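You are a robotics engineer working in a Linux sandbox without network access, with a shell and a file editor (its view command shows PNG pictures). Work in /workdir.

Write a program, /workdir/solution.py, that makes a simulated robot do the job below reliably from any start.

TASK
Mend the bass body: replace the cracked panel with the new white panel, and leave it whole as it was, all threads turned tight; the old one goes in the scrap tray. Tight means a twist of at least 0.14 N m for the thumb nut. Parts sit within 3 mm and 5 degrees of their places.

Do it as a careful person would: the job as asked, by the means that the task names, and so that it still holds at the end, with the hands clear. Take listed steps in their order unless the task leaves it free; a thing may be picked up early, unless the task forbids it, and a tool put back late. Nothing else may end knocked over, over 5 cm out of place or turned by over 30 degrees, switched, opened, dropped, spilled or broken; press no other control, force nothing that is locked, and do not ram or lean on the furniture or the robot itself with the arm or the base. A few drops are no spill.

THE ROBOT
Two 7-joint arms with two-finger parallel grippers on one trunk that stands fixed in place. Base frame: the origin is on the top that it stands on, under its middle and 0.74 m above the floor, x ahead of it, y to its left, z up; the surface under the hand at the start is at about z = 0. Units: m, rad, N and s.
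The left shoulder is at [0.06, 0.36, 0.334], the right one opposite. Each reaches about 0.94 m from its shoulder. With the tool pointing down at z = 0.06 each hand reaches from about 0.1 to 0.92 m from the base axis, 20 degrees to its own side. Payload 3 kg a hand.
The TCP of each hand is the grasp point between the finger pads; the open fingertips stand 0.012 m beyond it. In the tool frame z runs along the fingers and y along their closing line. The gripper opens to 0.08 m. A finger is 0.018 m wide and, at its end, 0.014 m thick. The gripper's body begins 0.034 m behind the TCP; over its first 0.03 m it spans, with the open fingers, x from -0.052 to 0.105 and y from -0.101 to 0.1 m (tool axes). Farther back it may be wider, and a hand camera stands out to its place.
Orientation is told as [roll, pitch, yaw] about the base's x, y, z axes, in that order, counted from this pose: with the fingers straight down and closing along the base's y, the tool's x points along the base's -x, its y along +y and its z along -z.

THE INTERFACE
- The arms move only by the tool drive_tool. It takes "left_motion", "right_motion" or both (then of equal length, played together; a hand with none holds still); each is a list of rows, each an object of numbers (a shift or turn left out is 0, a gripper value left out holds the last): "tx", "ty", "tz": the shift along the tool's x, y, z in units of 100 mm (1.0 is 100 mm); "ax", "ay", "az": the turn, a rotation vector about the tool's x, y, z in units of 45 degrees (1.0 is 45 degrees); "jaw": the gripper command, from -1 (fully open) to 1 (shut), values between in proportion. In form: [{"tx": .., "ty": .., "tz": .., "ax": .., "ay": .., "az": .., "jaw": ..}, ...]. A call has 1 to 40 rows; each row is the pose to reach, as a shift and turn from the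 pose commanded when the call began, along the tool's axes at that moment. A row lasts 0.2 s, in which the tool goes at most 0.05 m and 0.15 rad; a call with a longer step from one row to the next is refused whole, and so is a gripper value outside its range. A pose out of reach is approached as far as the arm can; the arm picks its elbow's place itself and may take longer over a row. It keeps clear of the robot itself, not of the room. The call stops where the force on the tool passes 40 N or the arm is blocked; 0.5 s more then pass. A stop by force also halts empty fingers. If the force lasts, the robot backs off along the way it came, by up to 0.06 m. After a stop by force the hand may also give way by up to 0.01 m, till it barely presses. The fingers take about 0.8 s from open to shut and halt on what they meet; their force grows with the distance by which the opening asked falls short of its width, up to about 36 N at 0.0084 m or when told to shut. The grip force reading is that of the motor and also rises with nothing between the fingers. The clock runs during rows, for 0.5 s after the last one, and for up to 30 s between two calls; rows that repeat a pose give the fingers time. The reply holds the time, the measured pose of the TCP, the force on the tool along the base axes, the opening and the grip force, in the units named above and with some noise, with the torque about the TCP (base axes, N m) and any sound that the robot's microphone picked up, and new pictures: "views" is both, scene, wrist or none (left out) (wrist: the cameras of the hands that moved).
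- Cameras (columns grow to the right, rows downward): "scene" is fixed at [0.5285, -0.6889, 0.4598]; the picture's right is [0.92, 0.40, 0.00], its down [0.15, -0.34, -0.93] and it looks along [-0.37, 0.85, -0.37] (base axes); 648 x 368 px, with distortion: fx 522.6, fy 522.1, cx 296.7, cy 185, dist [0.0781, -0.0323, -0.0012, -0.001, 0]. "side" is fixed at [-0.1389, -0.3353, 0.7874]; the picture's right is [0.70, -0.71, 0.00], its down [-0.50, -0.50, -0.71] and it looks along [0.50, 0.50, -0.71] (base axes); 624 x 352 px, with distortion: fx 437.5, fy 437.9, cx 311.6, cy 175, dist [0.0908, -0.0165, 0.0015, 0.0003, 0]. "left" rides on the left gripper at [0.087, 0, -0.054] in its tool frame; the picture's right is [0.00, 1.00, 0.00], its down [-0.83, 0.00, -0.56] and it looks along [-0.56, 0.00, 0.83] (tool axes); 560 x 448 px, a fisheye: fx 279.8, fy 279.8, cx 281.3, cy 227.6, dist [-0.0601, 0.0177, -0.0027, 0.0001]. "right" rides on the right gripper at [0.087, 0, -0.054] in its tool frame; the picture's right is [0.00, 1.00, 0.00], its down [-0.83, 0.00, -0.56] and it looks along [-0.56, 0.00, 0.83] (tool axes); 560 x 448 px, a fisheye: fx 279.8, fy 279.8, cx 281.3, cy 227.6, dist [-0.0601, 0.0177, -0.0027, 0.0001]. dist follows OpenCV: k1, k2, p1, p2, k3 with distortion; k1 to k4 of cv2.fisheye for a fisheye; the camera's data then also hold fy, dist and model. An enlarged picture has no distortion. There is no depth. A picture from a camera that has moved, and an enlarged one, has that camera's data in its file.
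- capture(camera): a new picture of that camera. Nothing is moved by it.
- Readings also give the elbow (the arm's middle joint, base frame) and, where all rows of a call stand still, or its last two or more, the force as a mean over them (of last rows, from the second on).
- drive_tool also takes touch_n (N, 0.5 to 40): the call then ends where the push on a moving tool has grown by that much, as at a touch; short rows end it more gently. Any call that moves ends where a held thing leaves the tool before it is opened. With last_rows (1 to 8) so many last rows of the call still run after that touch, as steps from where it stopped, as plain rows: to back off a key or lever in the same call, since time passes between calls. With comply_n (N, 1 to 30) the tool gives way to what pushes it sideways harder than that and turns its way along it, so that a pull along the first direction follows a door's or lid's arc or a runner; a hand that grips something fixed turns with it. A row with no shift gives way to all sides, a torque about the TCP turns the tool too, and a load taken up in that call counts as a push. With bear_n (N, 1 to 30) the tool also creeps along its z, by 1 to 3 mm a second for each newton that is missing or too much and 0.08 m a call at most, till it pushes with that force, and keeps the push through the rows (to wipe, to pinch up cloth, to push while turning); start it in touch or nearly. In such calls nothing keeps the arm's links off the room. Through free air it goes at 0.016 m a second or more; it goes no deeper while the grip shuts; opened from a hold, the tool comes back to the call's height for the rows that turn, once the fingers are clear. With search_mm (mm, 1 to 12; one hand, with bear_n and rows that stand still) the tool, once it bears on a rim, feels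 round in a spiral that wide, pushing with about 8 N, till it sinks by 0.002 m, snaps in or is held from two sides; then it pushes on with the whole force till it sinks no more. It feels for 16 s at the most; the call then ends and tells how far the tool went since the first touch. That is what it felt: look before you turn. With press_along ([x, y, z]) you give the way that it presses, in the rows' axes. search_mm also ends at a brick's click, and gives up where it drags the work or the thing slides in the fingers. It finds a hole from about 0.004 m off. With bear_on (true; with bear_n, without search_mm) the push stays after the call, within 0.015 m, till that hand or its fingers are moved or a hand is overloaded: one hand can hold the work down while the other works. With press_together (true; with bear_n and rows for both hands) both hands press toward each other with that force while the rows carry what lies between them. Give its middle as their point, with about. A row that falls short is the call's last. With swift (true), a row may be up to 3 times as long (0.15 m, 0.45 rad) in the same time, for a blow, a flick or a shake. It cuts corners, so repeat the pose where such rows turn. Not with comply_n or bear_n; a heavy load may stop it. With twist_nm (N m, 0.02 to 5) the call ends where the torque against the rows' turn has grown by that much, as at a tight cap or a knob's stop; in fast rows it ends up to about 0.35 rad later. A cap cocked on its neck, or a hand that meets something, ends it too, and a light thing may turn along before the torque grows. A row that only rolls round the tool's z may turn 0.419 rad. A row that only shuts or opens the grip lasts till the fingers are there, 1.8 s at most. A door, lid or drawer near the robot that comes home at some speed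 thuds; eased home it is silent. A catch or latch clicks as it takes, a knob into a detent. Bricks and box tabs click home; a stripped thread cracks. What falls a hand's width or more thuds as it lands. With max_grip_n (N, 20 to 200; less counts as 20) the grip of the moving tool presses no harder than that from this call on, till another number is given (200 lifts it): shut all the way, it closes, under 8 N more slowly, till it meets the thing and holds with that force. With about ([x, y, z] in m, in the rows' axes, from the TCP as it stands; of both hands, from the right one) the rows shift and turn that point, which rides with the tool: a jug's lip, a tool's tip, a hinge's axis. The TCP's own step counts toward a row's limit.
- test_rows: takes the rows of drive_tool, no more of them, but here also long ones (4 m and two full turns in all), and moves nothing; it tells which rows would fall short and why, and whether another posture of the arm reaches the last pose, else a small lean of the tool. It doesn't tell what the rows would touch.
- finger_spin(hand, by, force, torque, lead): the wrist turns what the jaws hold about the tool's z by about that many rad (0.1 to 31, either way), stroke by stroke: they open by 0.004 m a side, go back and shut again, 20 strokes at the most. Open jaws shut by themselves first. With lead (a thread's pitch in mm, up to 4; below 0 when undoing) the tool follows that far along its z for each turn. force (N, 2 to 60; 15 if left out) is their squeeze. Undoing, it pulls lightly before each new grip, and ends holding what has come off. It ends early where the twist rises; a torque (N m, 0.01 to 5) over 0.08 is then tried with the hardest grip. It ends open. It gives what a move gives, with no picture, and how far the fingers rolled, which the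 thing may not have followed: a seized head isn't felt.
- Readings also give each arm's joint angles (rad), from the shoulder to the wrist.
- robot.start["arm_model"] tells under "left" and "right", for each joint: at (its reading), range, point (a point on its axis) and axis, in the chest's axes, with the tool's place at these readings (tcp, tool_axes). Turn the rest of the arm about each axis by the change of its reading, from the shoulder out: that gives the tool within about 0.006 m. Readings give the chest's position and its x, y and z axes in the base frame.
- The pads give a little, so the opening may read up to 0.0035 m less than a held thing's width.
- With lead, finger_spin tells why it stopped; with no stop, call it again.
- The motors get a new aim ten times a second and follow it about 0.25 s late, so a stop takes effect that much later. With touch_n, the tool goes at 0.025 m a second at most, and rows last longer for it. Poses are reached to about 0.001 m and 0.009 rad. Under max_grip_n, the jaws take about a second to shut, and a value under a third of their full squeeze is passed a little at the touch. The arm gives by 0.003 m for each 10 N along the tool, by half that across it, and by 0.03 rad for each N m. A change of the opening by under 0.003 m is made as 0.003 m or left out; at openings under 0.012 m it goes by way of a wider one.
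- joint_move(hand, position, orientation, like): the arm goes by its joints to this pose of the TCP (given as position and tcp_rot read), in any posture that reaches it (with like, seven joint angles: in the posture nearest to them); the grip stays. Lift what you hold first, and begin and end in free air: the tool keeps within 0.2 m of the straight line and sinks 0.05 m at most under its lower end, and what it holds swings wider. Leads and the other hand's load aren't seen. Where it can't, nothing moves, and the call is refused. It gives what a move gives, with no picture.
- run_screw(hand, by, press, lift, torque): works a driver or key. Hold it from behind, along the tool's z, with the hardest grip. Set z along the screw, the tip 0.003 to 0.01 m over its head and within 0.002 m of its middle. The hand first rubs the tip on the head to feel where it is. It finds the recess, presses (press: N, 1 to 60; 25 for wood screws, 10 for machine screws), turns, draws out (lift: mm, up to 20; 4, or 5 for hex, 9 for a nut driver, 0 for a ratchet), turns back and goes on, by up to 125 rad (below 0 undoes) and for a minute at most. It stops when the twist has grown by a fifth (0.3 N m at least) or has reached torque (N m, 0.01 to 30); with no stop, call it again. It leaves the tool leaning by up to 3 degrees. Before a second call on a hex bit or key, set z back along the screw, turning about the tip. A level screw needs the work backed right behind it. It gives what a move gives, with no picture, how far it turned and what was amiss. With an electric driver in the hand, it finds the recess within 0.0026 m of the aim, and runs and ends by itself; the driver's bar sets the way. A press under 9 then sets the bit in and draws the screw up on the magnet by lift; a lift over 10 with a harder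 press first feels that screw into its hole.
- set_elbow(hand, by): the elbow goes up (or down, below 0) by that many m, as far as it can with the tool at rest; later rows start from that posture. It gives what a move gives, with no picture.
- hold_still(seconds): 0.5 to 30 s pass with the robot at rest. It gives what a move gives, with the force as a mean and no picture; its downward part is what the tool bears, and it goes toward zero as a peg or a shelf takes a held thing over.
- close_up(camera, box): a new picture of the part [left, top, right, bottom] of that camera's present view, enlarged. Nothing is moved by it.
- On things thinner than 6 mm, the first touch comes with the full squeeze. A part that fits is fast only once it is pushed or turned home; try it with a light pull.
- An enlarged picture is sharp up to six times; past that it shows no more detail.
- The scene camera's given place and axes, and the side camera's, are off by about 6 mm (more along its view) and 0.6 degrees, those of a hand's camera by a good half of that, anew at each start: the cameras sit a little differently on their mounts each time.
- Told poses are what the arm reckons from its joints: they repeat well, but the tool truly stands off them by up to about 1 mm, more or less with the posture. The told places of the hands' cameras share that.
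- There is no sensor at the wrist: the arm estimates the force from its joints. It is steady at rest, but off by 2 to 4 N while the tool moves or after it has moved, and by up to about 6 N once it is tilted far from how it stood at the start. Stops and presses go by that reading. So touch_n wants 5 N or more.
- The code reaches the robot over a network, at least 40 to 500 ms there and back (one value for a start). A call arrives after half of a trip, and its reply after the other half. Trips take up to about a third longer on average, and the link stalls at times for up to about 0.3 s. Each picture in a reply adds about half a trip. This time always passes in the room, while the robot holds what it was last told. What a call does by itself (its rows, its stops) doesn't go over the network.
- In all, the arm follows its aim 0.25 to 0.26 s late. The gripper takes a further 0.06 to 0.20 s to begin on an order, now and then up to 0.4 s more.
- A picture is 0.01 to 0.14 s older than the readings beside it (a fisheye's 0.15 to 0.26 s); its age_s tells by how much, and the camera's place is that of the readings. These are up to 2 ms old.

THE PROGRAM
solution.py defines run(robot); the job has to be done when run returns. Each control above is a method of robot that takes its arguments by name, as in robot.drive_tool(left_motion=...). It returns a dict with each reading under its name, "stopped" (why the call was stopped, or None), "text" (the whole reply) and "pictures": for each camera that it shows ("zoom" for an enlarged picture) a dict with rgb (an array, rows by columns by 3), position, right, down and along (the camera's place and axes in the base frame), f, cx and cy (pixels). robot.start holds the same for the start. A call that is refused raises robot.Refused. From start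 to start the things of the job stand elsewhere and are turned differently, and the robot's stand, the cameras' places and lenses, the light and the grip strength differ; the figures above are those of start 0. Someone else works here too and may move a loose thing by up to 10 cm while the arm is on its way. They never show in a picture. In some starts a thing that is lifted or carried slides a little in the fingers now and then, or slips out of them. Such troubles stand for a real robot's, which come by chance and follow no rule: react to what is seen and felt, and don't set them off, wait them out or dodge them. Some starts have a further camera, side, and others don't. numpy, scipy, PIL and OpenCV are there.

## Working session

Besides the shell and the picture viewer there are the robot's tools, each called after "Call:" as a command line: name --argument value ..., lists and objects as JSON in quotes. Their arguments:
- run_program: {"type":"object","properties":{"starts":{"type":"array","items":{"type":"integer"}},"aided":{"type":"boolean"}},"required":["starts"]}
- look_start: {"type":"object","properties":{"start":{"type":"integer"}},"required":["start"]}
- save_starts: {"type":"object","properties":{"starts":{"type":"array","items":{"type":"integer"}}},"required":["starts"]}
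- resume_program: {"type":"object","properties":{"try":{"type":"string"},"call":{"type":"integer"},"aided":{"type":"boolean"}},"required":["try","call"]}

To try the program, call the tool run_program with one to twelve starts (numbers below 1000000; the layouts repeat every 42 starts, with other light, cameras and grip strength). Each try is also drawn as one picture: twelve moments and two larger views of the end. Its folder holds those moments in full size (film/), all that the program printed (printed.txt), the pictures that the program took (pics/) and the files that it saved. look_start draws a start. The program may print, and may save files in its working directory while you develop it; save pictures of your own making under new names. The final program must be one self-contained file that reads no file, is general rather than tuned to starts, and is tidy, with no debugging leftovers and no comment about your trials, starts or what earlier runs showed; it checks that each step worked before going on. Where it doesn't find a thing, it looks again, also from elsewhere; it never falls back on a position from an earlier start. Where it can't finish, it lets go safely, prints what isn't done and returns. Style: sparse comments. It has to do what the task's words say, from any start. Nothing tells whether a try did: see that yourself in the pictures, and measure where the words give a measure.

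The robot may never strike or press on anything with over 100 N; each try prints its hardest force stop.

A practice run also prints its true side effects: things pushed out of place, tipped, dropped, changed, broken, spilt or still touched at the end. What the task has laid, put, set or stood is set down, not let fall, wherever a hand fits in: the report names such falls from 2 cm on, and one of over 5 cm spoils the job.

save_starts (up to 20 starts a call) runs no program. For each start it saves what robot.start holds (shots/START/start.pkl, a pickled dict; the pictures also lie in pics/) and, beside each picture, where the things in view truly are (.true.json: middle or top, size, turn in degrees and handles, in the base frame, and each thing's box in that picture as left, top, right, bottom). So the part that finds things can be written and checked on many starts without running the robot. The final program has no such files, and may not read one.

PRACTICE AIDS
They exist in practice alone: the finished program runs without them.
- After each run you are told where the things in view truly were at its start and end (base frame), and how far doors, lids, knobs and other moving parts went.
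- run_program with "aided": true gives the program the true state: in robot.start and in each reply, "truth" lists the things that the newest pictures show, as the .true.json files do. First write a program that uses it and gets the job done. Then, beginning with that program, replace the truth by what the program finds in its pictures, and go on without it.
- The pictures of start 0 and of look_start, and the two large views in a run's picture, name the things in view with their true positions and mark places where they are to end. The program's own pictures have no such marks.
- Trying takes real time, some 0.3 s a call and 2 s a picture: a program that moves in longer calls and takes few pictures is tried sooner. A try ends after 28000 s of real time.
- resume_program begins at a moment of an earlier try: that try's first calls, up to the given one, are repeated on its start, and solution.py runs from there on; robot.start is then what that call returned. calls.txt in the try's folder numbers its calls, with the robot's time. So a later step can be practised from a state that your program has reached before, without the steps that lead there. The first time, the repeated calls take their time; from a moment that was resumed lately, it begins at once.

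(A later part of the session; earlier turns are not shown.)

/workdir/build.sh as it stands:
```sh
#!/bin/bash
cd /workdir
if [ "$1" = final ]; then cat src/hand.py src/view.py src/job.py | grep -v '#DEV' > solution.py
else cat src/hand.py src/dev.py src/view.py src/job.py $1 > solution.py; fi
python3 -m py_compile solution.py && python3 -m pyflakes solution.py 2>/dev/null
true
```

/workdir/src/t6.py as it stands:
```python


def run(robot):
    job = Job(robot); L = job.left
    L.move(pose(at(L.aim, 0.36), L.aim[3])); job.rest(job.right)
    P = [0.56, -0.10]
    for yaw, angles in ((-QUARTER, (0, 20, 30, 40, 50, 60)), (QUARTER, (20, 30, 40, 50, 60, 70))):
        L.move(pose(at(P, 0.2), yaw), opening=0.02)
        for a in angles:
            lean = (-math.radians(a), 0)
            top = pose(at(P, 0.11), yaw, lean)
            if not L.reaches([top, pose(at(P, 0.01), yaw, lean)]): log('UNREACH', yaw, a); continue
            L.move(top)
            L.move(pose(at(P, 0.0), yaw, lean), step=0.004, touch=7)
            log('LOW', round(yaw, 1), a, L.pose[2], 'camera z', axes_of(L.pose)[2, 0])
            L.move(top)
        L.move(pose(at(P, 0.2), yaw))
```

View /workdir/v/m.png

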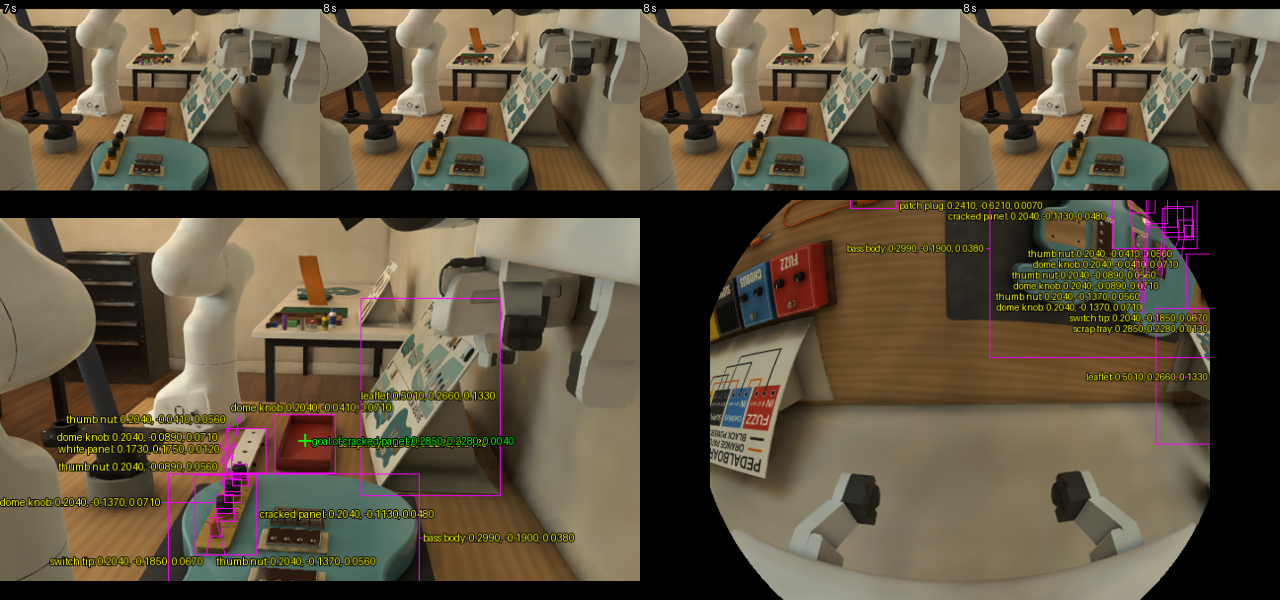

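```bash
cd /workdir && sed -i 's/P = \[0.56, -0.10\]/P = [0.394, -0.19]; L.move(pose([0.4, 0.1, 0.36], 0))/; s/at(P, 0.11)/at(P, 0.15)/; s/at(P, 0.01)/at(P, 0.05)/; s/at(P, 0.0), yaw, lean/at(P, 0.04), yaw, lean/; s/a, L.pose\[2\],/a, L.pose[2] - 0.044,/' src/t6.py && ./build.sh src/t6.py
```

```text
(no output)
```

Call:
run_program --starts '[13]' --aided true

```text
start 13: the program ran to its end; ended at 120 s after 57 calls; force stops 0; side effects: none; picture: runs/027_start13/film.png
truly, at the start (base frame, m): white panel middle [0.173, 0.175, 0.012], turned -90.0 degrees; thumb nut middle [0.204, -0.041, 0.056], turned -90.0 degrees; dome knob middle [0.204, -0.041, 0.071], turned -90.0 degrees; thumb nut middle [0.204, -0.089, 0.056], turned -90.0 degrees; dome knob middle [0.204, -0.089, 0.071], turned -90.0 degrees; thumb nut middle [0.204, -0.137, 0.056], turned -90.0 degrees; dome knob middle [0.204, -0.137, 0.071], turned -90.0 degrees; switch tip middle [0.204, -0.185, 0.067], turned -90.0 degrees; cracked panel middle [0.204, -0.113, 0.048], turned -90.0 degrees; scrap tray top [0.285, 0.228, 0.004], turned -91.0 degrees; leaflet middle [0.501, 0.266, 0.133], turned -87.0 degrees; bass body middle [0.299, -0.19, 0.038], turned -90.0 degrees; scrap tray middle [0.285, 0.228, 0.013], turned -91.0 degrees
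truly, at the end (base frame, m): white panel middle [0.173, 0.175, 0.012], turned -90.0 degrees; thumb nut middle [0.204, -0.041, 0.056], turned -90.0 degrees; dome knob middle [0.204, -0.041, 0.071], turned -90.0 degrees; thumb nut middle [0.204, -0.089, 0.056], turned -90.0 degrees; dome knob middle [0.204, -0.089, 0.071], turned -90.0 degrees; thumb nut middle [0.204, -0.137, 0.056], turned -90.0 degrees; dome knob middle [0.204, -0.137, 0.071], turned -90.0 degrees; switch tip middle [0.204, -0.185, 0.067], turned -90.0 degrees; cracked panel middle [0.204, -0.113, 0.048], turned -90.0 degrees; scrap tray top [0.285, 0.228, 0.004], turned -91.0 degrees; bass body middle [0.299, -0.19, 0.038], turned -90.0 degrees; patch plug middle [0.241, -0.621, 0.007], turned 132.0 degrees
```

```bash
cd /workdir && grep "^LOW\|^UNREACH" runs/027_start13/log.txt
```

```text
LOW -1.6 0 0.0117 camera z -0.002
LOW -1.6 20 0.0138 camera z -0.3401
LOW -1.6 30 0.0142 camera z -0.5012
LOW -1.6 40 0.0229 camera z -0.6404
LOW -1.6 50 0.0407 camera z -0.7637
LOW -1.6 60 0.0594 camera z -0.8664
LOW 1.6 20 0.0141 camera z 0.342
LOW 1.6 30 0.0146 camera z 0.4969
LOW 1.6 40 0.0145 camera z 0.6412
LOW 1.6 50 0.0147 camera z 0.765
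LOW 1.6 60 0.0225 camera z 0.8659
LOW 1.6 70 0.0331 camera z 0.9391
```

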